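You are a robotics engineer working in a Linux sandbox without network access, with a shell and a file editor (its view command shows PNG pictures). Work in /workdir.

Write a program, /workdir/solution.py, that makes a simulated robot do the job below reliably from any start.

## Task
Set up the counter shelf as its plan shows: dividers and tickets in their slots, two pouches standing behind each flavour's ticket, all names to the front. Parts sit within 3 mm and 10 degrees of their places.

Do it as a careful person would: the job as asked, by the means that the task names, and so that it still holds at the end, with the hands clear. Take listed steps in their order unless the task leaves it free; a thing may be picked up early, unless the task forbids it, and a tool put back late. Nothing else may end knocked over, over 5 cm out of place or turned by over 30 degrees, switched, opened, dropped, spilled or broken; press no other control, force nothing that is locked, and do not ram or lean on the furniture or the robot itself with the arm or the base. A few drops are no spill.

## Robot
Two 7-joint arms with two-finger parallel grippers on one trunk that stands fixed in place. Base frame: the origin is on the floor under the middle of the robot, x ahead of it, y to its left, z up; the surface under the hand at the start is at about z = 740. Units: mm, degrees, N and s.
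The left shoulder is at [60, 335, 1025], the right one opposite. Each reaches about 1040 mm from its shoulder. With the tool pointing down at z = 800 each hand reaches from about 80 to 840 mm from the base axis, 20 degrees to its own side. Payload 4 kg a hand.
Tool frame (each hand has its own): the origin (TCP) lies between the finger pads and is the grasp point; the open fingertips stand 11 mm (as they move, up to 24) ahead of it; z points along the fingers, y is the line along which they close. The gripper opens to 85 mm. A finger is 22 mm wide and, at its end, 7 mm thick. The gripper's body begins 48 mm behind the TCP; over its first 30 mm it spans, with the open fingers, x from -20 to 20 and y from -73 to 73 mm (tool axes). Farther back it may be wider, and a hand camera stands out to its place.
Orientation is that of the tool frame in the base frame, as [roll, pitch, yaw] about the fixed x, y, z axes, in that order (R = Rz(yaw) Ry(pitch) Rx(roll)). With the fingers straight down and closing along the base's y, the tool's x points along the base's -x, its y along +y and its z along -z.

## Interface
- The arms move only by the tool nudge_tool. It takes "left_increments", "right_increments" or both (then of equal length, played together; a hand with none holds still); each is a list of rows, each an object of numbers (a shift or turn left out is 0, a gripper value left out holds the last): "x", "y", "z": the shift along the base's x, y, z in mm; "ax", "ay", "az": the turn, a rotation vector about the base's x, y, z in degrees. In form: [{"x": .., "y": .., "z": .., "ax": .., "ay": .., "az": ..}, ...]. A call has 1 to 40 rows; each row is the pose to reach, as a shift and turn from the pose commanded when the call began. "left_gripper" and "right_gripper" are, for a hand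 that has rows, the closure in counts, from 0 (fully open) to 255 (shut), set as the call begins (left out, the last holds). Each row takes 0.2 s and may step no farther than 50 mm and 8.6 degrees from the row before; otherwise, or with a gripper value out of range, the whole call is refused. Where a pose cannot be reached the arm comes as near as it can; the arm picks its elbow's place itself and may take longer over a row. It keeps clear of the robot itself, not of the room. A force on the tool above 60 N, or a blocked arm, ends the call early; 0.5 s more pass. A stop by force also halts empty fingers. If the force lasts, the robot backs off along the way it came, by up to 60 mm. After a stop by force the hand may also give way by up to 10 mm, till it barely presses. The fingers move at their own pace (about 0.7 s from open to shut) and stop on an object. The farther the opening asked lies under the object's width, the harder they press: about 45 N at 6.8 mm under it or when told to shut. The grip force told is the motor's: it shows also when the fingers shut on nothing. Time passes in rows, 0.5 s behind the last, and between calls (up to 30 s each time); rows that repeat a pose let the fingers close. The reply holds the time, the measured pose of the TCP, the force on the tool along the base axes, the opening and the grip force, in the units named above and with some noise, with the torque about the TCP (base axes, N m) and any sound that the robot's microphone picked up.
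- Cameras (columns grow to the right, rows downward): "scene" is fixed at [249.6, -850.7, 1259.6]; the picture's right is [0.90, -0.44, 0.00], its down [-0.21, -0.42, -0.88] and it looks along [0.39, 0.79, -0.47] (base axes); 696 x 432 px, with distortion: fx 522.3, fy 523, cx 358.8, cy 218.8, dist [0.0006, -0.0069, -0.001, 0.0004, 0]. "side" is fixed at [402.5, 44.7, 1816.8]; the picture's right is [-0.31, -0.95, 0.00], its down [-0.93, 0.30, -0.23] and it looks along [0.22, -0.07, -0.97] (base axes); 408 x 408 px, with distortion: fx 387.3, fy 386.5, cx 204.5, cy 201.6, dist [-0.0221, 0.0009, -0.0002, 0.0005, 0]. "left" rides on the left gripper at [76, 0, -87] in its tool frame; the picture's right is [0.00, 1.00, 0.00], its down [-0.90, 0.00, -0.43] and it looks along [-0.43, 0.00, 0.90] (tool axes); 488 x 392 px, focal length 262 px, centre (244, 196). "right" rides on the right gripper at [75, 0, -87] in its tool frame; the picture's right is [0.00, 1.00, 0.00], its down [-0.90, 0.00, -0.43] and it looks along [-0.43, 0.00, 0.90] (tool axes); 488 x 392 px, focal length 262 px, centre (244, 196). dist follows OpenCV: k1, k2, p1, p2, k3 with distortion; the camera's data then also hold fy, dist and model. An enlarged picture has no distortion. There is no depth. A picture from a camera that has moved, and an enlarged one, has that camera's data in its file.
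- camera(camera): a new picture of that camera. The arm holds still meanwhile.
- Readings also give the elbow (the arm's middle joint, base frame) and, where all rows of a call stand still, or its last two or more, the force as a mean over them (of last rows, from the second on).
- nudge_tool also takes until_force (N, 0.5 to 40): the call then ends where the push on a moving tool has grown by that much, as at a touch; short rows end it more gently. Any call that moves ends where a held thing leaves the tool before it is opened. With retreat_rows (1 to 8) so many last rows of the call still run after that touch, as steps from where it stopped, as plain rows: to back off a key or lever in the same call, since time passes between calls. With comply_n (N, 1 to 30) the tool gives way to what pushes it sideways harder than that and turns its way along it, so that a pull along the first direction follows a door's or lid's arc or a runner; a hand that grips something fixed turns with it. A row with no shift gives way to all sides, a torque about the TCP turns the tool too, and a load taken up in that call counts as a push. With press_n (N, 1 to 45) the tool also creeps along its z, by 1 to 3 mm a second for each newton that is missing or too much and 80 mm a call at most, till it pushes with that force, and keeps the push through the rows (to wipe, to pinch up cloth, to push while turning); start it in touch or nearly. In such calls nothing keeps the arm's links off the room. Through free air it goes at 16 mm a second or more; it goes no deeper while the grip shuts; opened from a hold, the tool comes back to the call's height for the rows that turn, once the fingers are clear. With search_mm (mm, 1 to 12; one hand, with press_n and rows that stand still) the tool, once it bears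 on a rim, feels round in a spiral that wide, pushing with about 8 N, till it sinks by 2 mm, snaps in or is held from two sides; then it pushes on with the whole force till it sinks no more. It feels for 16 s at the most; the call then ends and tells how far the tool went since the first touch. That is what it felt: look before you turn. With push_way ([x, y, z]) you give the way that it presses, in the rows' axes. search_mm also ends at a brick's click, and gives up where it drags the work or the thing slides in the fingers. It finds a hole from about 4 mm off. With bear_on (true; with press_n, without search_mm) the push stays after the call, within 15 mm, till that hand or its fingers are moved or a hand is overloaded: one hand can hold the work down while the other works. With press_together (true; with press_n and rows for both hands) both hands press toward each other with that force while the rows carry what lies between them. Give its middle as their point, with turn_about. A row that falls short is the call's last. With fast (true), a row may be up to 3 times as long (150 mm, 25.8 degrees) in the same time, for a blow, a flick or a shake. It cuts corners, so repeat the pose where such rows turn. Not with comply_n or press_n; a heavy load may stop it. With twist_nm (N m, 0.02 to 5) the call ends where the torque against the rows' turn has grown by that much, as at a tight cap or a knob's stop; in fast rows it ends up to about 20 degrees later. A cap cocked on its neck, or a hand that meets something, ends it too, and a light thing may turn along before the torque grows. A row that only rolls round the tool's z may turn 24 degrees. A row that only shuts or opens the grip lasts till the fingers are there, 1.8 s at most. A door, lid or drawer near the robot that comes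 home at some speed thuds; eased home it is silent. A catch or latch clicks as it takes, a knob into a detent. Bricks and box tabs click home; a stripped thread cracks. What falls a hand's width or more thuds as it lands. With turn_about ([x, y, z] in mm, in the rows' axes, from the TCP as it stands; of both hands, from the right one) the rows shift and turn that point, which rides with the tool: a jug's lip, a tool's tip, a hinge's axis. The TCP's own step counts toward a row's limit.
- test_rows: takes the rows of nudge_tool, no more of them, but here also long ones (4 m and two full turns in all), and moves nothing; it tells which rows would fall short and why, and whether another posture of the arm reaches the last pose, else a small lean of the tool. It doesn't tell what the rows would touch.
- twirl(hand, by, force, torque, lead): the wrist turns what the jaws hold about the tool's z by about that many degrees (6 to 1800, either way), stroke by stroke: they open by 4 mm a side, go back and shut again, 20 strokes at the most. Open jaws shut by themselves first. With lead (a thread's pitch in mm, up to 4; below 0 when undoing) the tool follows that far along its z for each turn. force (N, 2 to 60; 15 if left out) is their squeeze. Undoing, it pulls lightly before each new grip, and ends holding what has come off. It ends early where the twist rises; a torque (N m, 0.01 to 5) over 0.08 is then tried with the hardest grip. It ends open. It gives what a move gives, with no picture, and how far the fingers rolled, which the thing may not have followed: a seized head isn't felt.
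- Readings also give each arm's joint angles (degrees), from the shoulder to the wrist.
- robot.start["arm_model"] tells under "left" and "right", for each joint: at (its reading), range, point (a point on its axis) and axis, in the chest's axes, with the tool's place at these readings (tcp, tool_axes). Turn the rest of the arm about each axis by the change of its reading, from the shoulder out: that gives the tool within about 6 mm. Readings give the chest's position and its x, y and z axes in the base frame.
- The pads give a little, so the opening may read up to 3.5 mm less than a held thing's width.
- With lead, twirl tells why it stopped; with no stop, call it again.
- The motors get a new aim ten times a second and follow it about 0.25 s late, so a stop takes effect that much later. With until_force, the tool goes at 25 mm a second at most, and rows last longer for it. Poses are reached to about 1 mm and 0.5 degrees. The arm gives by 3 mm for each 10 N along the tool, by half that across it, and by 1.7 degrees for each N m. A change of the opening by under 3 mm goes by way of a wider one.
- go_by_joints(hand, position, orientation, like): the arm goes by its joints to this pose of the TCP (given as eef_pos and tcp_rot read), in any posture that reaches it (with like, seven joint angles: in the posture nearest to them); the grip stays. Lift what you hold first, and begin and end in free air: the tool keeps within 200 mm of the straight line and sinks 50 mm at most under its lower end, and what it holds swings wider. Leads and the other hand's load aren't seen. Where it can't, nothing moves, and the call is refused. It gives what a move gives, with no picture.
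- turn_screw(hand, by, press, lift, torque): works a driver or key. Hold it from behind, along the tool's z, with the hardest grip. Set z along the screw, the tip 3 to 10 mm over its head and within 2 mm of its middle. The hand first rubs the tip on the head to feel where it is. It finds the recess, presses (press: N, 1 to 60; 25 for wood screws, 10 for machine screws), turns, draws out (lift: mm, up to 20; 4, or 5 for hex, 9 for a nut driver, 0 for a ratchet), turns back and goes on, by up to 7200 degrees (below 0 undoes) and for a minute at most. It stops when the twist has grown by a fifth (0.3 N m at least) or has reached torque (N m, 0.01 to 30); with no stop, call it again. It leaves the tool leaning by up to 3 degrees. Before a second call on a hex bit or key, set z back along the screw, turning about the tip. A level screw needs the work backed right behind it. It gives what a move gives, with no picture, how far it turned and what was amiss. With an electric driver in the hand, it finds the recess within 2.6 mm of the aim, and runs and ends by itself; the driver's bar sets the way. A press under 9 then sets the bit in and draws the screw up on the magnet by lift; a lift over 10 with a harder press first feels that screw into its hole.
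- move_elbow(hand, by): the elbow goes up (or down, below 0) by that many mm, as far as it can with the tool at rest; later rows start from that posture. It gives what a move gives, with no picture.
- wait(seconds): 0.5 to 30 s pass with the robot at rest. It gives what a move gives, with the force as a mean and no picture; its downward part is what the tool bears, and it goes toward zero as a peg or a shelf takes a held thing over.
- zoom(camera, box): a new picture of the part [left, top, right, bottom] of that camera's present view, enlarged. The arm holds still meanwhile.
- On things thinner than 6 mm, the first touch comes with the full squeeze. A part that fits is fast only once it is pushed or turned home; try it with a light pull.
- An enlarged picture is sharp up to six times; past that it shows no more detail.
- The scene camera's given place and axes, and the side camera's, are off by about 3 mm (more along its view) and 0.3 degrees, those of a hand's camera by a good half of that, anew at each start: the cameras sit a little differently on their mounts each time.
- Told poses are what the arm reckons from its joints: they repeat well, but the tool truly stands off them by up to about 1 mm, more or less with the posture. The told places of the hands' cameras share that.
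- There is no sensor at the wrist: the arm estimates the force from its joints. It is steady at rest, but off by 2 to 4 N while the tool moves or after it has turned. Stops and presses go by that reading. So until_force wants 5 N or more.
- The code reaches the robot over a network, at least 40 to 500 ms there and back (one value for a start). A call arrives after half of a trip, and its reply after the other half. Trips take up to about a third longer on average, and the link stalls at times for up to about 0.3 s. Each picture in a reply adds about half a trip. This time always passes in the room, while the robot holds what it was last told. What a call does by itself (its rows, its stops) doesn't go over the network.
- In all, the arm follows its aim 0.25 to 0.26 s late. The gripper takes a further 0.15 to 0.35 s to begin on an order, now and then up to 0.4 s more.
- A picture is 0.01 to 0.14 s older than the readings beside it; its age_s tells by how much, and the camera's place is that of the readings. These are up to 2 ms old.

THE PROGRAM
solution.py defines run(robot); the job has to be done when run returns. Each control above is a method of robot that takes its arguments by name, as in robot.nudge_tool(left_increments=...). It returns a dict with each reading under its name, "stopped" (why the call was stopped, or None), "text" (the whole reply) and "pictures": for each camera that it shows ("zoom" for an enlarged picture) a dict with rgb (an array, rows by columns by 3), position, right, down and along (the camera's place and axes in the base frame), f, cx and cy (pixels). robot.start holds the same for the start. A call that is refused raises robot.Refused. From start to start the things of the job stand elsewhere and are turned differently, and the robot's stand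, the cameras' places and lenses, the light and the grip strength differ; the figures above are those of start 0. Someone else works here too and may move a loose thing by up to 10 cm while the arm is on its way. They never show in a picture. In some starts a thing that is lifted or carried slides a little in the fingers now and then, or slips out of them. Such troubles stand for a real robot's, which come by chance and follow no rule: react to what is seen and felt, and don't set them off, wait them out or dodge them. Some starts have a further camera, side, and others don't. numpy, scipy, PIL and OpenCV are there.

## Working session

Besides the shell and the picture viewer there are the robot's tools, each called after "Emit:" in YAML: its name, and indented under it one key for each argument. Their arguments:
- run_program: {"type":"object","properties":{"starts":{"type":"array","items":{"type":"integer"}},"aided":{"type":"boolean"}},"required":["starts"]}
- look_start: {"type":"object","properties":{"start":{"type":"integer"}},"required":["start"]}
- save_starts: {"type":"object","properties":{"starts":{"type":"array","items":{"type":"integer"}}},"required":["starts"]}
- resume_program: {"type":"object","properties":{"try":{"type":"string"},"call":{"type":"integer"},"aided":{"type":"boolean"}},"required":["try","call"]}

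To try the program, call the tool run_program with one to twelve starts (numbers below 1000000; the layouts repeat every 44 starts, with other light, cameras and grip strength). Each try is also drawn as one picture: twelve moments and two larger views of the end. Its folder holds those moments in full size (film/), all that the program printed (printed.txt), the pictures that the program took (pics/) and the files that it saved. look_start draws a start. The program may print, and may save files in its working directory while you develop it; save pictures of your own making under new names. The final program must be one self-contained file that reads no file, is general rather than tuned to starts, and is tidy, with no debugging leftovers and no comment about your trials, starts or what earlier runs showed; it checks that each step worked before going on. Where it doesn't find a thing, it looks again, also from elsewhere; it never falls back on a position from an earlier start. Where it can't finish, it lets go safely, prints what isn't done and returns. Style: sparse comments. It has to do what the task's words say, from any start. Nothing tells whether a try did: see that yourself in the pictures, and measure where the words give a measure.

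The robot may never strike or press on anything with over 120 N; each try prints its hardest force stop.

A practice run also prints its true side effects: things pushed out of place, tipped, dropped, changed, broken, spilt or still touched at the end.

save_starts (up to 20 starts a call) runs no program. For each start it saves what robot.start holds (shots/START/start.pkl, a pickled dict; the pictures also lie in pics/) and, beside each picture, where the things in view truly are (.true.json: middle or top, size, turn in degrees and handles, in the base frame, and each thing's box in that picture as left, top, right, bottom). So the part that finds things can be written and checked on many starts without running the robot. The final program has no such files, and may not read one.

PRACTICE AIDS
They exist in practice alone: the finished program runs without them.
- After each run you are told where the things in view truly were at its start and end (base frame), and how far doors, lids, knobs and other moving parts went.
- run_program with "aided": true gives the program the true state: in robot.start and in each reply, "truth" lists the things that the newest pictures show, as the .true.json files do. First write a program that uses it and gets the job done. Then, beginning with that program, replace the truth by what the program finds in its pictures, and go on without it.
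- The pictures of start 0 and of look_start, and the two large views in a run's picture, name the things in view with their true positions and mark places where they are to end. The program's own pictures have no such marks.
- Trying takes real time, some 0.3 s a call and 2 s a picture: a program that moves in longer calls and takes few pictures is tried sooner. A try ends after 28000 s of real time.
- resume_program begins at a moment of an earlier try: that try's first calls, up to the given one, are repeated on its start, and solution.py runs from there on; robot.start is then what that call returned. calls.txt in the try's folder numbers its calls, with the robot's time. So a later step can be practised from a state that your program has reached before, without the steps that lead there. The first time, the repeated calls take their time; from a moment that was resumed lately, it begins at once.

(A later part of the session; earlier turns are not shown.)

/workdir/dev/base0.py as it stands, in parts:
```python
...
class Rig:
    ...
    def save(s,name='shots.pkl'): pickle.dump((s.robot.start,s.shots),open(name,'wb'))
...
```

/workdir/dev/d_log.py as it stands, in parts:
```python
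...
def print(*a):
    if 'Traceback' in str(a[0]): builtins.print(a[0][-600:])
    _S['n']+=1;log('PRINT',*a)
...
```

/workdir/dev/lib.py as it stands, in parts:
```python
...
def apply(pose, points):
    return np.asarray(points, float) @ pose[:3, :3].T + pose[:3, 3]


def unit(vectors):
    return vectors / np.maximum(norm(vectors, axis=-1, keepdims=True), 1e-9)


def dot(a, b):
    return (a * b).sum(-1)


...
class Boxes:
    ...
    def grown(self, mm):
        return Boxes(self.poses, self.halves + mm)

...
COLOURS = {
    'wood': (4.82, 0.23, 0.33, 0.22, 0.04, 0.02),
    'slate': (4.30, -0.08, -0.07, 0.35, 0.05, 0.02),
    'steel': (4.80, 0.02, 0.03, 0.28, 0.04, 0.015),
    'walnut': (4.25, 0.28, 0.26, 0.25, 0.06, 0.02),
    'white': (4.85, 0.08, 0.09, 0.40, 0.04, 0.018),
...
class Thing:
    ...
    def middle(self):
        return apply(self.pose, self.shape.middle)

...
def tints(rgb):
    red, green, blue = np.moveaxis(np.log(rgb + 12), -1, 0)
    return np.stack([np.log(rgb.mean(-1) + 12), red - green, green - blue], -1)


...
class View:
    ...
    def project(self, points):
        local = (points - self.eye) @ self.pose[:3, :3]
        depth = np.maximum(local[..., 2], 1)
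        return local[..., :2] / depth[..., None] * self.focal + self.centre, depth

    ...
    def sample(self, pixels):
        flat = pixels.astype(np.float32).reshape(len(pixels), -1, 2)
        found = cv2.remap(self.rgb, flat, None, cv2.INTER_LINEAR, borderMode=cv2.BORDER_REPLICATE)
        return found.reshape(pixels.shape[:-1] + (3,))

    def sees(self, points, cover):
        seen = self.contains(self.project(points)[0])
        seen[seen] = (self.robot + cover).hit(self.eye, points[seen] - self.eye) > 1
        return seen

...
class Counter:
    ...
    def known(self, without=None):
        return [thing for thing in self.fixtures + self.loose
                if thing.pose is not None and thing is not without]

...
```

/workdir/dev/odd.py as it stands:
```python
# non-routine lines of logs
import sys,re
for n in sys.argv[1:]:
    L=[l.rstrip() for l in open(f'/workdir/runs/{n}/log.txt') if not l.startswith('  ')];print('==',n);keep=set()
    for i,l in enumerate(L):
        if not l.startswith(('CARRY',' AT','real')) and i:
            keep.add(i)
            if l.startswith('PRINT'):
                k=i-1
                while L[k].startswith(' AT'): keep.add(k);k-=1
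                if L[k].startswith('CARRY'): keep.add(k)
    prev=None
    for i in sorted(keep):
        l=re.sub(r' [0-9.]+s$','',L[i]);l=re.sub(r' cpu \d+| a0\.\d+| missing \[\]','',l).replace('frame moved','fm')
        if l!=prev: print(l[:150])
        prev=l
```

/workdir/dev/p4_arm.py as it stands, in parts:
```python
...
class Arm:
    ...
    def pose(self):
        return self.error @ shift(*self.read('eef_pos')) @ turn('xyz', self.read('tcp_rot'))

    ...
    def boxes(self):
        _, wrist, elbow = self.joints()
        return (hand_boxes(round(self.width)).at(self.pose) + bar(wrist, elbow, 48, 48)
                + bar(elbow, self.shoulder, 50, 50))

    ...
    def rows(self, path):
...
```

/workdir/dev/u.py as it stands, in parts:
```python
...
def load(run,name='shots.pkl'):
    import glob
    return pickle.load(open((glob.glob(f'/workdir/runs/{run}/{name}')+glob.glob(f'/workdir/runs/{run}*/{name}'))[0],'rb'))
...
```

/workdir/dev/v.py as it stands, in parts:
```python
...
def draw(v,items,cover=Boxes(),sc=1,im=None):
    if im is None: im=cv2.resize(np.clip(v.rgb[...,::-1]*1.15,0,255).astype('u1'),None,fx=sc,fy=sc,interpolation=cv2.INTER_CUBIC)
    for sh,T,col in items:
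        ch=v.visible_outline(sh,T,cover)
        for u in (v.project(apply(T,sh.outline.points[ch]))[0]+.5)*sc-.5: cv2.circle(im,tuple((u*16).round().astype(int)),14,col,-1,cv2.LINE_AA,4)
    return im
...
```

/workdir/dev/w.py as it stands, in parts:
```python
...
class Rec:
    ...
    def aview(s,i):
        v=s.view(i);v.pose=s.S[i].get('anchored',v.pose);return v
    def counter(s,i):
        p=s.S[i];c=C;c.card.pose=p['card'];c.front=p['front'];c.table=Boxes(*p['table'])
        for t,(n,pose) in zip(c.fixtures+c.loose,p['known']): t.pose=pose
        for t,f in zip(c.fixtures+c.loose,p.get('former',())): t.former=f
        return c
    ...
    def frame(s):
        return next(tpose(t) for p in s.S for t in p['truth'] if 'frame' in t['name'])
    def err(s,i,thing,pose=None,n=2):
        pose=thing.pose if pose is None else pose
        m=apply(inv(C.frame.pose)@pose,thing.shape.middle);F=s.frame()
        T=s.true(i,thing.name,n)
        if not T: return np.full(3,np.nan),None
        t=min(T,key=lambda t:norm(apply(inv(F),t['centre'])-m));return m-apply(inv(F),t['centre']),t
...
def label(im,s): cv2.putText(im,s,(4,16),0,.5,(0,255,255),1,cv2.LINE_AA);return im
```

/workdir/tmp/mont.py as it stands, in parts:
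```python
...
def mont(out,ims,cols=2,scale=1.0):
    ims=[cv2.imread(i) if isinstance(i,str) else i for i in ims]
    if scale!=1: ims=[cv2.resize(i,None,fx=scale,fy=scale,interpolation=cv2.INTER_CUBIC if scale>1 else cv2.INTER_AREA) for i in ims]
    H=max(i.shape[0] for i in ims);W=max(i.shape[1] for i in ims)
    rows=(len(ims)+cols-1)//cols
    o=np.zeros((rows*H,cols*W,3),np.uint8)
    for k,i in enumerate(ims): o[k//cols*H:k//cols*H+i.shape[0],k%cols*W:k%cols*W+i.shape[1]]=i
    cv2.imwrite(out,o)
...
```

```bash
cd /workdir/dev && sed -i "s/if not l.startswith('  ')\]/if not l.startswith('  ') and not (l.startswith(' CONFIRM') and 'LOST' not in l)]/; s/if l!=prev: print/if l!=prev and not (l.startswith(' NOPLAN') and 'True' in l): print/; s/        prev=l/        prev=l if 'True' not in l else prev/" odd.py && python3 odd.py 012_start1 012_start3 012_start5 012_start8 | cut -c1-135; grep -m2 -B8 "leant" ../runs/012_start1/log.txt | cut -c1-170
```

```text
== 012_start1
CARRY pudina ticket r w3 [0 0 -100] to [135 -56 32] $0.6
 AT 106 [-113.4 -127.4 26] ERR [1.6 0.6 0] y-90 t0/0 e0.81 c0.37 o0.0
PRINT right hand: row 13: the held thing left the tool
 FIND 114+24 pudina ticket [170 18.2 1] up [-1 -100 -1] ERR [81 90.2 -17] y-88 t0/91 e0.70 c0.46 o0.3
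SURVEY 110-140 t564 fm 0.2
 FIND 144+24 aloo pouch [-381.2 -120.1 15.9] up [0 -99 -14] ERR [0.8 -1.1 0.9] y-86 t98/98 e0.77 c0.66 a1.49 o0.1
 FIND 144+24 ratlami pouch [269.8 -117.2 13.9] up [3 99 -13] ERR [1.8 -0.2 -1.1] y80 t98/98 e0.84 c0.80 a1.33 o0.2
 FIND 144+24 gathiya pouch [278 0 56.3] ERR [1 0 0.3] y77 t0/0 e0.74 c0.84 a1.10 o0.1
 FIND 144+24 pudina pouch [366.8 -125.9 13.6] up [0 -99 -14] ERR [1.8 0.1 -1.4] y-92 t97/98 e0.78 c0.48 a1.22 o0.1
 FIND 144+24 aloo pouch [379.9 -9.3 56.3] ERR [1.9 -0.3 0.3] y-87 t0/0 e0.82 c0.57 o0.1
 FIND 144+24 ratlami pouch [-274.7 0.1 56.2] ERR [-0.7 0.1 -0.8] y-100 t0/0 e0.72 c0.44 a1.17 o0.1
 FIND 144+24 gathiya pouch [-271.3 -120 16.1] up [0 99 -14] ERR [-0.3 -1 2.1] y87 t100/98 e0.72 c0.80 a1.84 o0.1
 FIND 144+24 pudina pouch [-352.3 -0.1 56.2] ERR [-0.3 -0.1 0.2] y-9 t0/0 e0.70 c0.36 o0.1
 FIND 144+24 pudina ticket [169.8 19.7 0.3] up [-2 -100 1] ERR [80.8 91.7 -17.7] y-88 t0/90 e0.72 c0.43 o0.3
SURVEY 140-170 t672 fm 0.3
 NOPLAN pudina ticket False None
 FIND 174+24 aloo pouch [379.6 -8.9 56.3] ERR [1.6 0.1 0.3] y-87 t0/0 e0.82 c0.59 o0.1
 FIND 174+24 ratlami pouch [270.3 -118.2 16.7] up [0 99 -14] ERR [2.3 -1.2 1.7] y80 t98/98 e0.71 c0.77 a1.38 o0.1
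 FIND 174+24 gathiya pouch [277.9 0.1 56.3] ERR [0.9 0.1 0.3] y77 t0/0 e0.75 c0.84 a1.12 o0.1
 FIND 174+24 pudina pouch [366.9 -125.5 13.6] up [0 -99 -14] ERR [1.9 0.5 -1.4] y-92 t97/98 e0.78 c0.48 a1.23 o0.1
 FIND 174+24 aloo pouch [-381.4 -120.3 15.9] up [0 -99 -14] ERR [0.6 -1.3 0.9] y-86 t98/98 e0.77 c0.66 a1.47 o0.1
 FIND 174+24 ratlami pouch [-274.7 0.1 56.2] ERR [-0.7 0.1 -0.8] y-100 t0/0 e0.72 c0.43 a1.17 o0.1
 FIND 174+24 gathiya pouch [-271 -119.7 13.7] up [0 99 -14] ERR [0 -0.7 -0.3] y87 t100/98 e0.85 c0.82 a1.83 o0.2
 FIND 174+24 pudina pouch [-352.4 0 56.2] ERR [-0.4 0 0.2] y-9 t0/0 e0.70 c0.33 o0.1
 FIND 174+24 pudina ticket [169.8 18.5 0.4] up [-2 -100 0] ERR [80.8 90.5 -17.6] y-88 t0/90 e0.74 c0.41 o0.3
SURVEY 170-200 t782 fm 0.5
 NOPLAN pudina ticket False None
CARRY gathiya pouch r w68 [0 0 -100] to [-173 -347 52] $4.7
 AT 224 [276.8 0.2 56.3] ERR [-0.2 0.2 0.3] y77 t0/0 e0.76 c0.53 o0.1
PRINT right hand: row 24: the held thing left the tool
 FIND 232+24 gathiya pouch [-99.9 -289.5 52.2] ERR [1.1 -0.5 0.2] y167 t0/0 e0.59 c0.16 a1.63 o0.1
SURVEY 228-258 t1013 fm 0.2
 NOPLAN pudina ticket False None
 FIND 262+24 ratlami pouch [269.6 -117.4 13.8] up [4 99 -13] ERR [1.6 -0.4 -1.2] y80 t98/98 e0.82 c0.78 a1.40 o0.2
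 FIND 262+24 gathiya pouch [-271.1 -119.6 13.7] up [-1 99 -14] ERR [-0.1 -0.6 -0.3] y87 t100/98 e0.74 c0.79 a1.83 o0.2
 FIND 262+24 pudina pouch [366.8 -126.2 13.6] up [0 -99 -14] ERR [1.8 -0.2 -1.4] y-92 t97/98 e0.77 c0.51 a1.27 o0.1
 FIND 262+24 aloo pouch [-381.6 -120.1 15.9] up [0 -99 -14] ERR [0.4 -1.1 0.9] y-86 t98/98 e0.64 c0.52 a1.48 o0.1
 FIND 262+24 pudina pouch [-352.4 0.6 56.2] ERR [-0.4 0.6 0.2] y-9 t0/0 e0.58 c0.31 a1.07 o0.1
 FIND 262+24 pudina ticket [169.6 18.4 0.1] up [-2 -100 1] ERR [80.6 90.4 -17.9] y-88 t0/89 e0.72 c0.44 o0.3
SURVEY 258-300 t1178 fm 0.6 missing [gathiya pouch]
 NOPLAN pudina ticket False None
 FIND 304+24 ratlami pouch [269.9 -117 13.9] up [4 99 -13] ERR [1.9 0 -1.1] y80 t98/98 e0.82 c0.78 a1.43 o0.2
 FIND 304+24 gathiya pouch [-271.4 -120.4 16.1] up [0 99 -14] ERR [-0.4 -1.4 2.1] y87 t100/98 e0.71 c0.80 a1.83 o0.1
 FIND 304+24 pudina pouch [367 -125.7 13.6] up [0 -99 -14] ERR [2 0.3 -1.4] y-92 t97/98 e0.77 c0.49 a1.30 o0.1
 FIND 304+24 aloo pouch [-381.2 -120.7 15.9] up [0 -99 -14] ERR [0.8 -1.7 0.9] y-86 t98/98 e0.79 c0.69 a1.48 o0.1
 FIND 304+24 gathiya pouch [-100.1 -289.8 52.2] ERR [0.9 -0.8 0.2] y167 t0/0 e0.59 c0.17 a1.67 o0.1
 FIND 304+24 pudina pouch [-352.5 0.1 56.2] ERR [-0.5 0.1 0.2] y-9 t0/0 e0.69 c0.39 a1.07 o0.1
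 FIND 304+24 pudina ticket [169.5 17.5 -0.1] up [-2 -100 2] ERR [80.5 89.5 -18.1] y-88 t0/89 e0.75 c0.39 o0.3
SURVEY 300-330 t1283 fm 0.6
 NOPLAN pudina ticket False None
CARRY ratlami pouch r w64 [0 -97 -26] to [-173 -347 52] $10.0
 AT 378 [271.1 -116.7 14.9] up [0 99 -14] ERR [3.1 0.3 -0.1] y80 t98/98 e0.71 c0.75 o0.2
PRINT right hand: row 12: the held thing left the tool
 FIND 386+24 ratlami pouch [174.1 -145 20.6] up [11 99 0] ERR [1.1 0 -0.4] y87 t90/90 e0.77 c0.76 a2.72 o0.2
SURVEY 382-412 t1617 fm 1.4
 NOPLAN pudina ticket False None
 FIND 416+24 ratlami pouch [174.4 -144.8 20.9] up [11 99 1] ERR [1.4 0.2 -0.1] y87 t90/89 e0.77 c0.77 a2.80 o0.2
 FIND 416+24 gathiya pouch [-271.5 -119.5 16.1] up [0 99 -14] ERR [-0.5 -0.5 2.1] y87 t100/98 e0.56 c0.73 a1.83 o0.1
 FIND 416+24 pudina pouch [366.9 -125.3 13.6] up [0 -99 -14] ERR [1.9 0.7 -1.4] y-92 t97/98 e0.74 c0.54 a1.27 o0.1
 FIND 416+24 pudina ticket [166.6 -115.3 1.5] up [0 100 0] ERR [77.6 -43.3 -16.5] y-88 t0/90 e0.54 c0.74 o0.2
SURVEY 412-442 t1722 fm 0.9
 NOPLAN pudina ticket False None
 CONFIRM 452+2 pudina ticket LOST [89 -72 18] y-88 t0 e0.05 c-0.97 o0.2
SURVEY 454-496 t1926 fm 0.5 missing [pudina ticket]
 FIND 500+24 ratlami pouch [-174.7 -347.3 10.6] up [-3 100 -7] ERR [1.3 -0.3 -0.4] y69 t98/94 e0.59 c0.72 a1.01 o0.2
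 FIND 500+24 gathiya pouch [-271.5 -120.1 16.1] up [0 99 -14] ERR [-0.5 -1.1 2.1] y87 t100/98 e0.63 c0.75 a1.83 o0.1
 FIND 500+24 pudina pouch [366.8 -125.7 13.6] up [0 -99 -14] ERR [1.8 0.3 -1.4] y-92 t97/98 e0.74 c0.50 a1.30 o0.1
SURVEY 496-538 t2092 fm 0.5 missing [pudina ticket]
 FIND 542+24 ratlami pouch [-174.4 -346.2 10.1] up [-3 99 -11] ERR [1.6 0.8 -0.9] y69 t98/96 e0.60 c0.72 a1.02 o0.2
 FIND 542+24 gathiya pouch [-271.6 -119.3 16.1] up [0 99 -14] ERR [-0.6 -0.3 2.1] y87 t100/98 e0.56 c0.74 a1.83 o0.1
 FIND 542+24 pudina pouch [366.7 -125.7 13.6] up [0 -99 -14] ERR [1.7 0.3 -1.4] y-92 t97/98 e0.74 c0.46 a1.29 o0.1
SURVEY 538-580 t2260 fm 0.3 missing [pudina ticket]
CARRY ratlami pouch l w64 [0 -94 -34] to [76 -346 52] $8.4
 AT 580 [-174.2 -346.5 12.7] up [0 99 -14] ERR [1.8 0.5 1.7] y69 t98/98 e0.63 c0.72 o0.1
PRINT the ratlami pouch sits wrongly in the fingers
SURVEY 594-636 t2479 fm 1.2 missing [pudina ticket]
 FIND 640+24 ratlami pouch [-265.3 -346.2 12.7] up [0 99 -14] ERR [-0.3 -0.2 1.7] y9 t98/98 e0.50 c0.62 a1.28 o0.1
 FIND 640+24 gathiya pouch [-271.5 -119.7 16.1] up [0 99 -14] ERR [-0.5 -0.7 2.1] y87 t100/98 e0.62 c0.75 a1.83 o0.1
 FIND 640+24 pudina pouch [366.8 -126 13.6] up [0 -99 -14] ERR [1.8 0 -1.4] y-92 t97/98 e0.73 c0.46 a1.29 o0.1
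SURVEY 636-678 t2648 fm 1.5 missing [pudina ticket]
 FIND 682+24 ratlami pouch [-264.6 -346.1 12.7] up [0 99 -14] ERR [0.4 -0.1 1.7] y9 t98/98 e0.46 c0.63 a1.27 o0.1
 FIND 682+24 gathiya pouch [-271.5 -119.7 16.1] up [0 99 -14] ERR [-0.5 -0.7 2.1] y87 t100/98 e0.58 c0.74 a1.83 o0.1
 FIND 682+24 pudina pouch [367 -125.2 13.6] up [0 -99 -14] ERR [2 0.8 -1.4] y-92 t97/98 e0.68 c0.45 a1.30 o0.1
SURVEY 678-720 t2817 fm 0.4 missing [pudina ticket]
ABORT
VERDICT worst 50.7 4 bad: pudina ticket
== 012_start3
FRAME 4.1
SURVEY 46-64 t240 fm 0.2
CARRY ratlami ticket r w3 [0 0 -100] to [-45 -56 32] $0.6
 AT 108 [-101.3 -181.8 26] ERR [-0.3 0.2 0] y-92 t0/0 e0.98 c0.79 o0.0
PRINT right hand: row 7: the held thing left the tool
 FIND 116+24 ratlami ticket [-95.9 -160.8 14.7] up [-2 -95 -31] ERR [0.1 0.2 0.7] y-92 t105/108 e0.84 c0.59 a2.89 o0.2
SURVEY 112-142 t538 fm 0.4
CARRY ratlami ticket l w60 [0 97 24] to [77 -346 2] up [0 -100 0] $14.0
 AT 142 [-96.4 -162.6 9.5] up [0 -100 0] ERR [-0.4 -1.6 -4.5] y-92 t105/90 e0.59 c0.44 o0.2
PRINT the ratlami ticket needs another grasp
FRAME 3.6
SURVEY 146-164 t646 fm 0.4
CARRY ratlami ticket r w60 [0 97 -24] to [-84 -346 2] up [0 -100 0] $16.2
 AT 164 [-96.7 -160.4 13.7] up [3 -98 -21] ERR [-0.7 0.6 -0.3] y-92 t105/102 e0.77 c0.33 o0.2
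PRINT the ratlami ticket needs another grasp
 CONFIRM 166+2 pudina pouch LOST [363 -110 15] y-92 t97 [-389 -10 56] y-113 t0 e0.49 c-0.10 o0.1
 FIND 172+24 pudina pouch [-388.3 -10.2 56.3] ERR [0.7 -0.2 0.3] y-113 t0/0 e0.68 c0.18 o0.1
SURVEY 168-198 t770 fm 0.5
CARRY ratlami ticket r w60 [0 97 24] to [-173 -346 2] up [0 -100 0] $15.3
 AT 198 [-96.3 -160.7 13.8] up [1 -96 -28] ERR [-0.3 0.3 -0.2] y-92 t105/106 e0.90 c0.72 o0.2
PRINT the ratlami ticket sits wrongly in the fingers
 NOPLAN ratlami ticket False None
CARRY ratlami ticket r w60 [0 97 24] to [-173 -346 2] up [0 -100 0] $0.0
PRINT the ratlami ticket sits wrongly in the fingers
 NOPLAN ratlami ticket False None
CARRY ratlami ticket r w60 [0 97 24] to [-173 -346 2] up [0 -100 0] $0.0
PRINT the ratlami ticket sits wrongly in the fingers
 NOPLAN ratlami ticket False None
CARRY ratlami ticket r w60 [0 97 24] to [-173 -346 2] up [0 -100 1] $0.0
PRINT the ratlami ticket sits wrongly in the fingers
 FIND 214+24 ratlami ticket [-173.8 -345.2 1.5] up [0 -100 0] ERR [-0.8 0.8 0.5] y-130 t90/90 e0.77 c0.47 o0.1
SURVEY 210-240 t950 fm 0.4
CARRY ratlami ticket l w60 [0 74 -67] to [-45 -56 32] $5.8
 AT 240 [-173.5 -345.1 1.5] up [0 -100 0] ERR [-0.5 0.9 0.5] y-130 t90/90 e0.89 c0.71 o0.1
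PRINT left hand: row 6: the held thing left the tool
 FIND 248+24 ratlami ticket [-183.8 -355.9 1.5] up [0 -100 0] ERR [-0.8 1.1 0.5] y-131 t90/90 e0.76 c0.49 o0.1
SURVEY 244-274 t1098 fm 0.2
 CONFIRM 488+2 pudina pouch LOST [-173 -345 52] y48 t0 [134 28 66] y-92 t0 e0.04 c-0.98 o0.2
SURVEY 490-532 t2259 fm 0.4 missing [pudina pouch]
SURVEY 532-574 t2406 fm 0.5 missing [pudina pouch]
SURVEY 574-616 t2554 fm 0.1 missing [pudina pouch]
SURVEY 616-658 t2719 fm 0.4 missing [pudina pouch]
PRINT not done: pudina pouch
VERDICT worst 47.8 1 bad: pudina pouch
== 012_start5
FRAME 3.1
SURVEY 46-64 t238 fm 0.4
FRAME 5.2
SURVEY 148-166 t683 fm 0.3
FRAME 3.6
SURVEY 202-220 t892 fm 0.9
 CONFIRM 290+2 ratlami pouch LOST [-178 -348 53] y-130 t0 [-45 28 67] y-91 t0 e0.43 c-0.36 o0.1
SURVEY 292-334 t1368 fm 0.7 missing [ratlami pouch]
 NOPLAN gathiya pouch False None
 CONFIRM 380+2 pudina pouch LOST [-177 -348 52] y46 t0 [135 26 66] y-89 t0 e0.04 c-0.99 o0.2
 CONFIRM 386+12 gathiya pouch LOST [47 -17 66] y-93 t0 [44 28 66] y-88 t0 e0.55 c-0.10 a2.06 o2.0
 FIND 386+24 gathiya pouch [47.7 -16.7 66.3] ERR [0.7 0.3 0.3] y-93 t0/0 e0.73 c0.07 a2.93 o0.0
SURVEY 382-424 t1762 fm 0.5 missing [ratlami pouch, pudina pouch]
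SURVEY 436-478 t1966 fm 0.2 missing [ratlami pouch, pudina pouch]
SURVEY 478-520 t2126 fm 0.4 missing [ratlami pouch, pudina pouch]
SURVEY 520-562 t2293 fm 0.7 missing [ratlami pouch, pudina pouch]
SURVEY 562-604 t2455 fm 0.3 missing [ratlami pouch, pudina pouch]
PRINT not done: ratlami pouch
PRINT not done: pudina pouch
VERDICT worst 47.8 2 bad: ratlami pouch
== 012_start8
CARRY divider r w36 [-34 94 0] to [36 -153 59] up [100 0 0] $7.1
 AT 82 [259.4 -150.1 5.5] up [0 -100 0] ERR [170.4 -158.1 -26.5] y-90 t0/90 e0.33 c0.28 o0.3
PRINT the divider needs another grasp
 CONFIRM 84+2 divider LOST [-1 8 32] y-90 t0 [89 8 32] y-90 t0 [-90 10 32] y-90 t0 e0.11 c-0.34 o0.3
 FIND 90+24 divider [90 7.8 32] ERR [1 -0.2 0] y-90 t0/0 e0.84 c-0.30 a3.03 o0.0
SURVEY 86-116 t386 fm 0.6
CARRY aloo ticket r w3 [-34 0 -94] to [-135 -56 32] $1.6
 AT 116 [116.1 -176.5 26] ERR [1.1 -0.5 0] y-90 t0/0 e0.61 c-0.08 o0.0
PRINT the aloo ticket doesnt go in
SURVEY 154-172 t532 fm 1.1
 CONFIRM 386+2 pudina pouch LOST [-84 -281 52] y-132 t0 [134 27 66] y-91 t0 e0.03 c-1.00 o0.2
SURVEY 388-430 t1504 fm 0.8 missing [pudina pouch]
SURVEY 430-472 t1630 fm 1.7 missing [pudina pouch]
SURVEY 472-514 t1750 fm 0.4 missing [pudina pouch]
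SURVEY 514-556 t1867 fm 0.5 missing [pudina pouch]
PRINT not done: pudina pouch
VERDICT worst 46.8 1 bad: pudina pouch
    13.2 l g [446.8 281.9 1161.4] q [-14 0 2 94 -30 78 -92] E 56 335 F [-2 -2 -3] w 85.2 0.1
    25.6 r g [446.2 -281.7 1161.9] q [-37 0 -21 93 -29 78 -92] E 54 -332 F [-1 2 -1] w 85.2 0.2
  FIND 2+2 frame [0 0 37.2] ERR [0 0 0.2] y-90 t0/0 e0.66 c0.72 a0.57 o0.0
    43.6 l n [586 4.6 924.5] q [32 36 -6 83 16 44 -112] E 272 206 F [-4 -1 -4] w 85.2 0.0
    46.4 r n [604.5 -238.1 929.7] q [-5 31 -20 92 13 44 -106] E 272 -353 F [2 2 -1] w 85.2 0.1
    58.4 l n [435.8 73.7 971.8] q [-45 41 -82 129 67 10 57] E 244 530 F [-1 0 -2] w 85.2 0.0 the left upper arm leant on something, up to 79 N hardest press of base, trun
    60.2 l n [430.4 66.7 997.9] q [-47 40 -89 127 57 15 66] E 231 532 F [0 0 -2] w 85.2 0.0 the left upper arm leant on something, up to 84 N hardest press of base, trunk
```

```bash
cd /workdir/dev && cat > t25.py <<'E'
from w import *
ims=[]
for a in sys.argv[1:]:
    n,*I=a.split(':');R=Rec(n)
    for i in map(int,I):
        tag=R.S[i]['tag'];k=next(k for k in range(i,len(R.S)) if R.S[k]['tag']!=tag or k>i+1) if tag else i
        c=R.counter(k);v=R.aview(i);T=[c.loose[tag[1]]] if tag else c.known()
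        ims.append(label(draw(v,[(t.shape,t.pose,(0,255,0)) for t in T if t.pose is not None]),'%s %d %s'%(n,i,tag)))
mont('/workdir/tmp/a.png',ims,4)
E
python3 t25.py 012_start0:206:207:446:447:462:463:470:471:474:475:486:487
```

```text
(no output)
```

View /workdir/tmp/a.png

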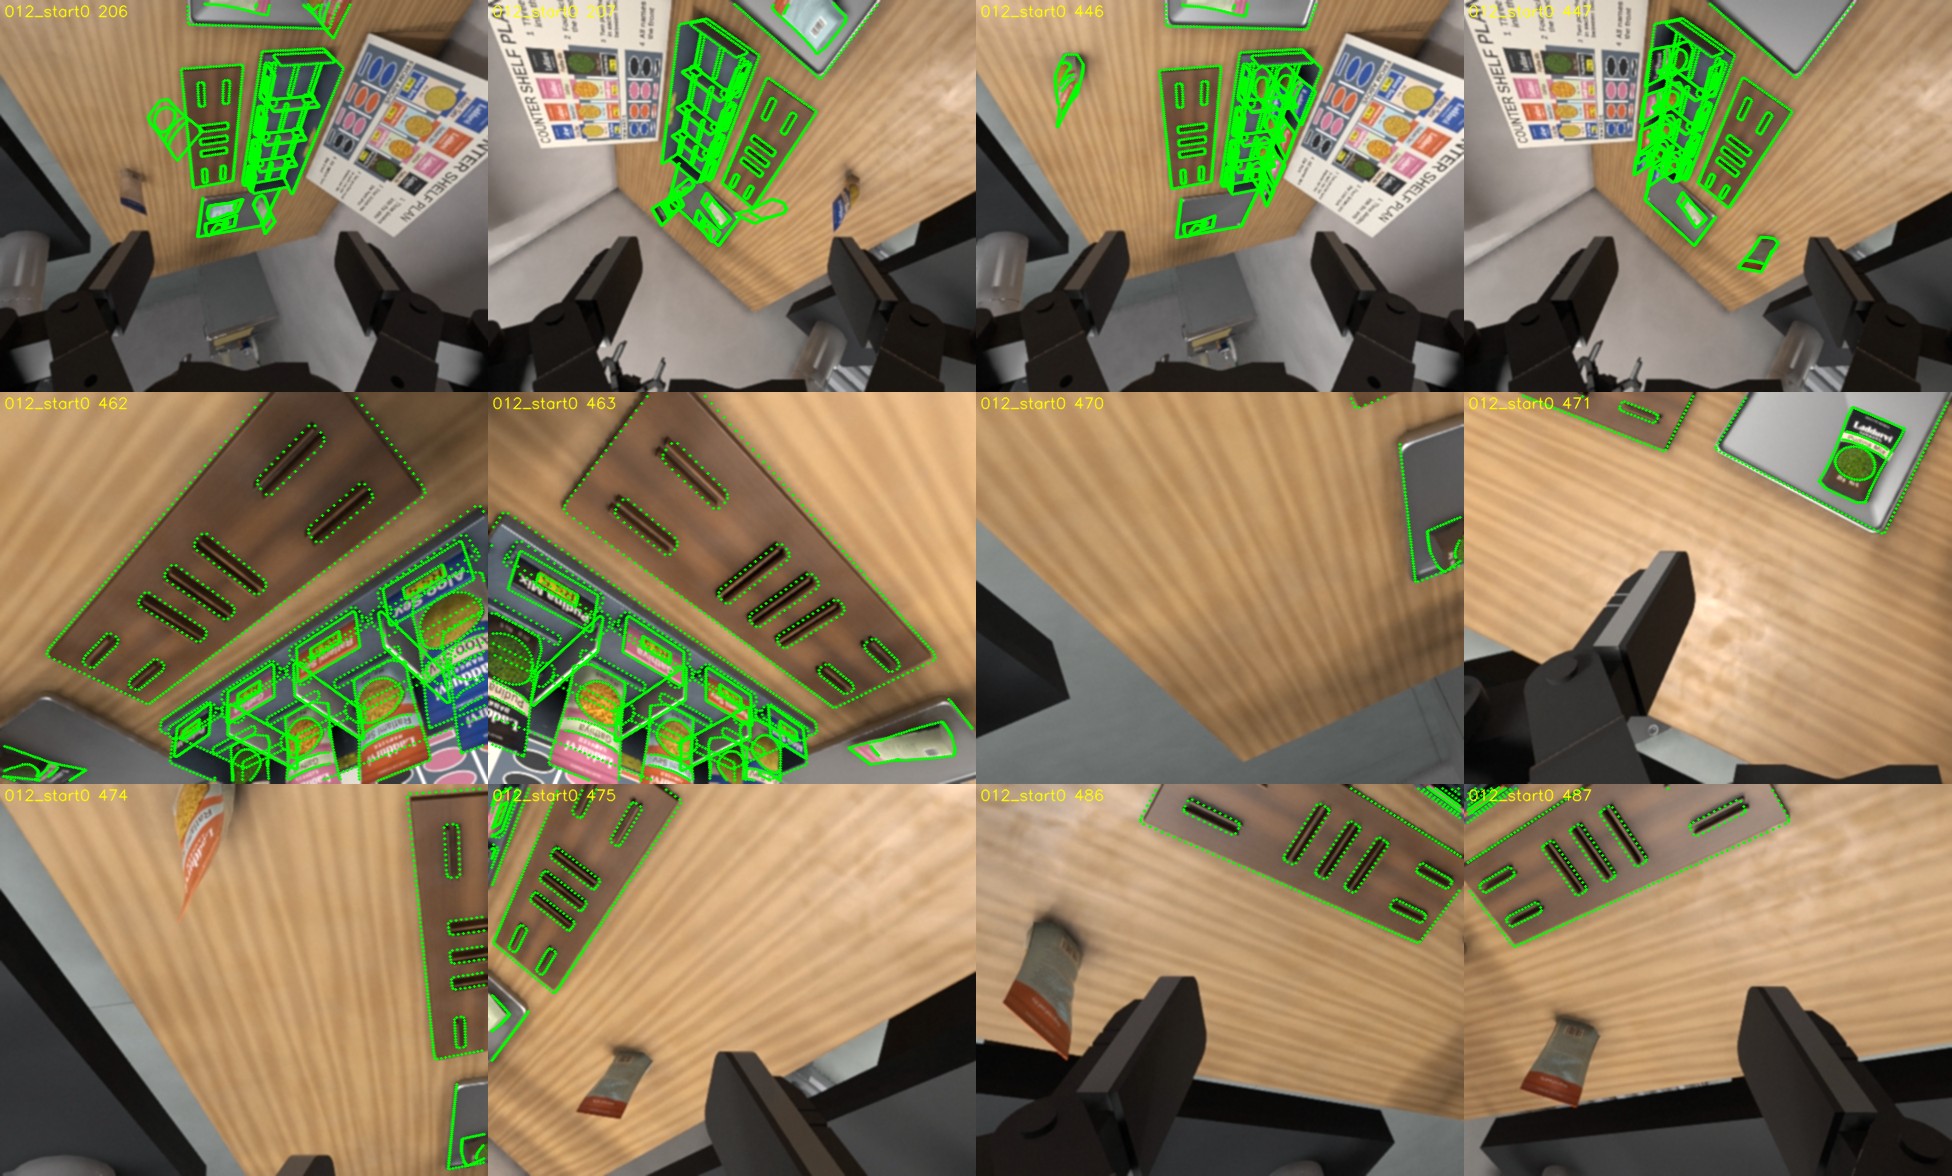

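```bash
cd /workdir/dev && cat > t32.py <<'E'
# colour samples of well-known things
from w import *
import pickle
rng=np.random.default_rng(0);rows=[]
for n in sys.argv[1:]:
    R=Rec(n);F=R.frame()
    for i in range(34,len(R.S)-2):
        p=R.S[i]
        if rng.random()>(.5 if p['tag'] else .3) or (p['f']<300 and not p['tag']): continue
        k=i+2 if p['tag'] and p['tag'][2]==p['cam'] else i+1 if p['tag'] else i
        if p['tag'] and (p['tag'][0]!='at' or R.S[k]['hold']): k=i
        if p['hold']: continue
        c=R.counter(k);v=R.aview(i)
        for t in c.loose:
            if t.pose is None: continue
            e,tr=R.err(i,t,n=1)
            if tr is None or norm(e)>3: continue
            sk=t.shape.skin;P=apply(t.pose,sk.points);N=sk.normals@t.pose[:3,:3].T;fr=dot(N,unit(v.eye-P))
            m=(fr>.25)&(sk.areas>0)&(abs(sk.points[:,0])<(45 if t.name=='divider' else 24))&(abs(sk.normals[:,1])>.5)&(sk.points[:,2]>5)&(sk.points[:,2]<t.shape.middle[2]*2-4)
            m[m]=v.sees(P[m],c.boxes(t).grown(2))
            if m.any(): rows.append(np.c_[sk.inks[m],v.sample(v.project(P[m])[0]),N[m],fr[m],np.full(m.sum(),int(n.split('start')[1])),np.full(m.sum(),'pouch' in t.name),P[m,2]-740])
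D=np.vstack(rows);np.save('/workdir/tmp/col.npy',D);print(len(D))
E
time python3 t32.py 012_start{0,1,2,3,4,5,6,8}; cat > t33.py <<'E'
from w import *
import matplotlib;matplotlib.use('Agg');import matplotlib.pyplot as plt
D=np.load('/workdir/tmp/col.npy');names=list(COLOURS);inks=np.unique(D[:,0]).astype(int)
f,A=plt.subplots(4,7,figsize=(19,11));A=A.reshape(2,2,7).transpose(0,2,1).reshape(14,2)
for k,(a,b) in zip(inks,A):
    d=D[D[:,0]==k];d=d[np.random.permutation(len(d))[:3000]];t=tints(d[:,1:4]);col=np.clip(np.c_[d[:,4]>.4,d[:,6]>.6,d[:,4]<-.4]*.9,0,1)
    c=COLOURS[names[k]];a.scatter(t[:,1],t[:,2],c=col,s=2);a.plot(c[1],c[2],'y+',ms=20,mew=3);a.plot(.23,.33,'mx');a.set_title(names[k]);b.scatter(t[:,1],t[:,0],c=col,s=2);b.plot(c[1],c[0],'y+',ms=20,mew=3);b.set_ylim(3,5.7)
    lo,hi=np.percentile(t,(1,99),axis=0);a.set_xlim(lo[1],hi[1]);b.set_xlim(lo[1],hi[1]);a.set_ylim(lo[2],hi[2])
plt.tight_layout();plt.savefig('/workdir/tmp/a.png',dpi=90)
E
python3 t33.py
```

```text
271381
real	0m18.197s
user	0m18.042s
sys	0m0.298s
Traceback (most recent call last):
  File "/workdir/dev/t33.py", line 2, in <module>
    import matplotlib;matplotlib.use('Agg');import matplotlib.pyplot as plt
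    ^^^^^^^^^^^^^^^^^
ModuleNotFoundError: No module named 'matplotlib'
```

View /workdir/tmp/a.png

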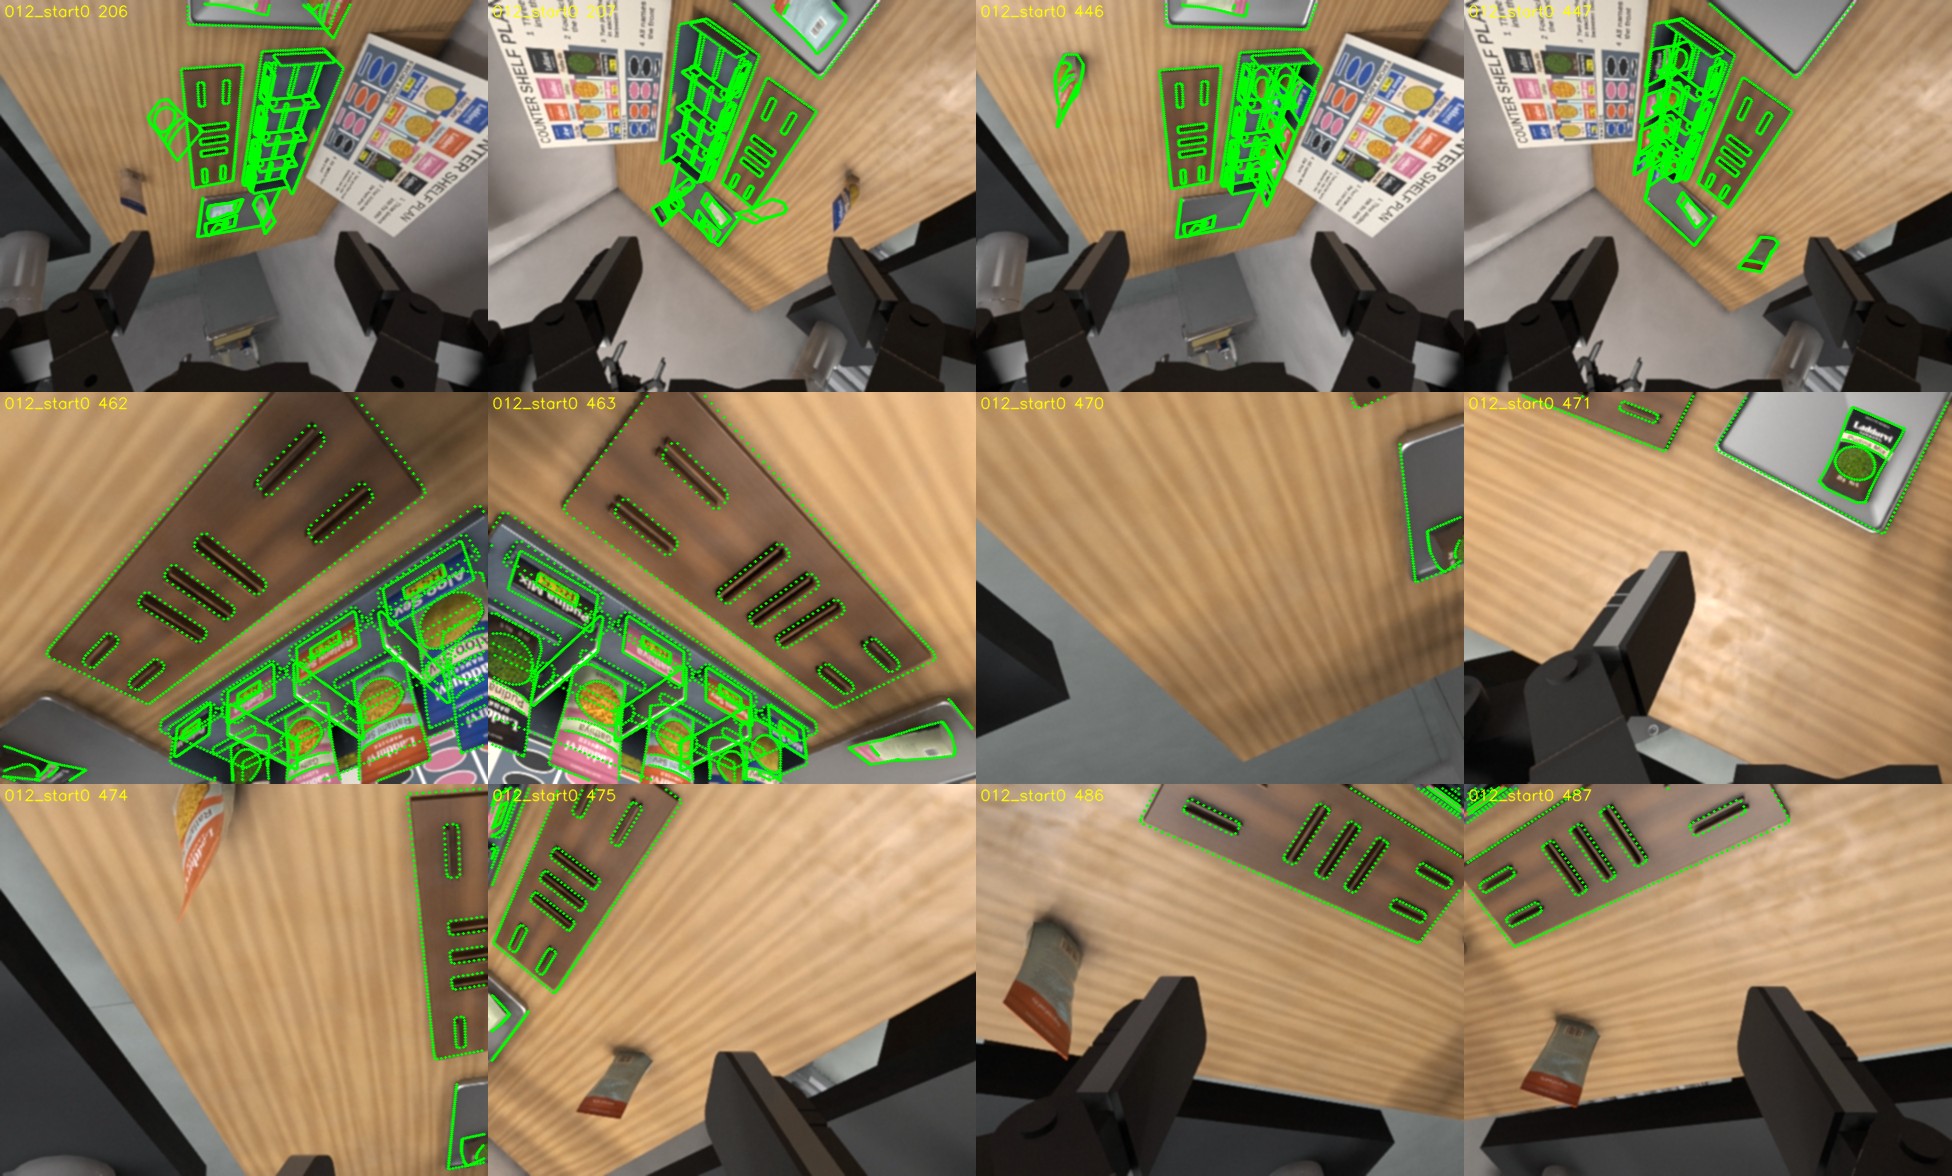

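```bash
cd /workdir/dev && sed -i "s/P\[m,2\]-740\])/P[m,2]-740,np.full(m.sum(),c.floor(t.middle())-740)])/" t32.py && python3 t32.py 012_start{0,1,2,3,4,5,6,8} 011_start{4,8} && cat > t33.py <<'E'
from w import *
D=np.load('/workdir/tmp/col.npy');names=list(COLOURS);inks=np.unique(D[:,0]).astype(int)
for k in inks:
    d=D[D[:,0]==k];t=tints(d[:,1:4]);s=names[k]+' %.2f %.2f %.2f'%COLOURS[names[k]][:3]
    for nm,m in (('up',d[:,6]>.6),('frontT',(d[:,4]<-.4)&(d[:,11]==0)),('backT',(d[:,4]>.4)&(d[:,11]==0)),('backO',(d[:,4]>.4)&(d[:,11]>0)),('frontO',(d[:,4]<-.4)&(d[:,11]>0)),('side',(abs(d[:,5])>.9))):
        if m.sum()>60: s+=' | %s %.2f %.2f %.2f'%(nm,*np.median(t[m],0))
    print(s)
E
python3 t33.py
```

```text
348613
white 4.85 0.08 0.09 | side 4.39 0.01 0.03
black 3.80 0.03 0.03 | up 4.32 0.02 0.00 | frontT 4.02 0.16 0.16 | backT 3.68 0.17 0.15 | backO 3.78 0.06 0.06 | frontO 4.19 0.04 0.02 | side 3.96 0.05 0.02
soot 3.60 0.15 0.13 | backO 3.26 0.17 0.10 | frontO 3.98 0.10 0.25
blue 4.35 -0.20 -0.38 | up 4.60 -0.12 -0.32 | frontT 4.42 0.07 -0.17 | backT 4.13 -0.04 -0.33 | backO 4.46 -0.06 -0.26 | frontO 4.49 -0.12 -0.33
orange 4.58 0.55 0.34 | up 4.80 0.53 0.28 | frontT 4.65 0.68 0.47 | backT 4.81 0.59 0.38 | backO 4.32 0.53 0.25 | frontO 4.68 0.49 0.32 | side 4.60 0.67 0.48
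pink 4.75 0.43 -0.08 | up 4.97 0.44 -0.12 | frontT 4.79 0.47 -0.05 | backT 4.48 0.52 -0.02 | backO 4.52 0.42 -0.09 | frontO 4.91 0.43 -0.09 | side 4.67 0.47 -0.01
beige 4.78 0.10 0.13 | up 4.94 0.09 0.10 | frontT 4.90 0.15 0.18 | backT 4.54 0.19 0.21 | backO 4.31 0.10 0.10 | frontO 4.77 0.09 0.10 | side 4.67 0.13 0.14
sky 4.98 -0.10 0.01 | up 5.22 -0.10 -0.01 | frontT 4.99 -0.04 0.04 | backT 4.54 0.01 0.09 | backO 4.47 -0.08 0.00 | frontO 4.78 -0.01 0.02 | side 4.65 -0.06 0.03
sage 4.98 0.00 0.18 | up 5.17 -0.00 0.16 | frontT 4.97 0.06 0.22 | backT 4.61 0.11 0.28 | backO 4.24 0.02 0.15 | frontO 4.91 0.01 0.16 | side 4.80 0.06 0.23
brown 4.00 0.15 0.16 | up 4.17 0.13 0.19 | backO 3.78 0.03 0.04 | frontO 3.79 0.02 0.12 | side 4.09 0.03 0.18
yellow 4.65 0.13 0.76 | up 4.71 0.15 0.74 | frontO 4.56 0.12 0.70
gold 4.67 0.27 0.78 | frontT 4.71 0.34 0.84 | backT 4.20 0.39 0.79 | backO 4.23 0.30 0.37 | frontO 4.62 0.26 0.73 | side 4.44 0.36 0.77
green 4.13 -0.19 0.71 | up 4.25 -0.20 0.72 | backO 3.88 -0.09 0.29 | frontO 4.04 -0.21 0.62 | side 3.94 -0.09 0.52
```

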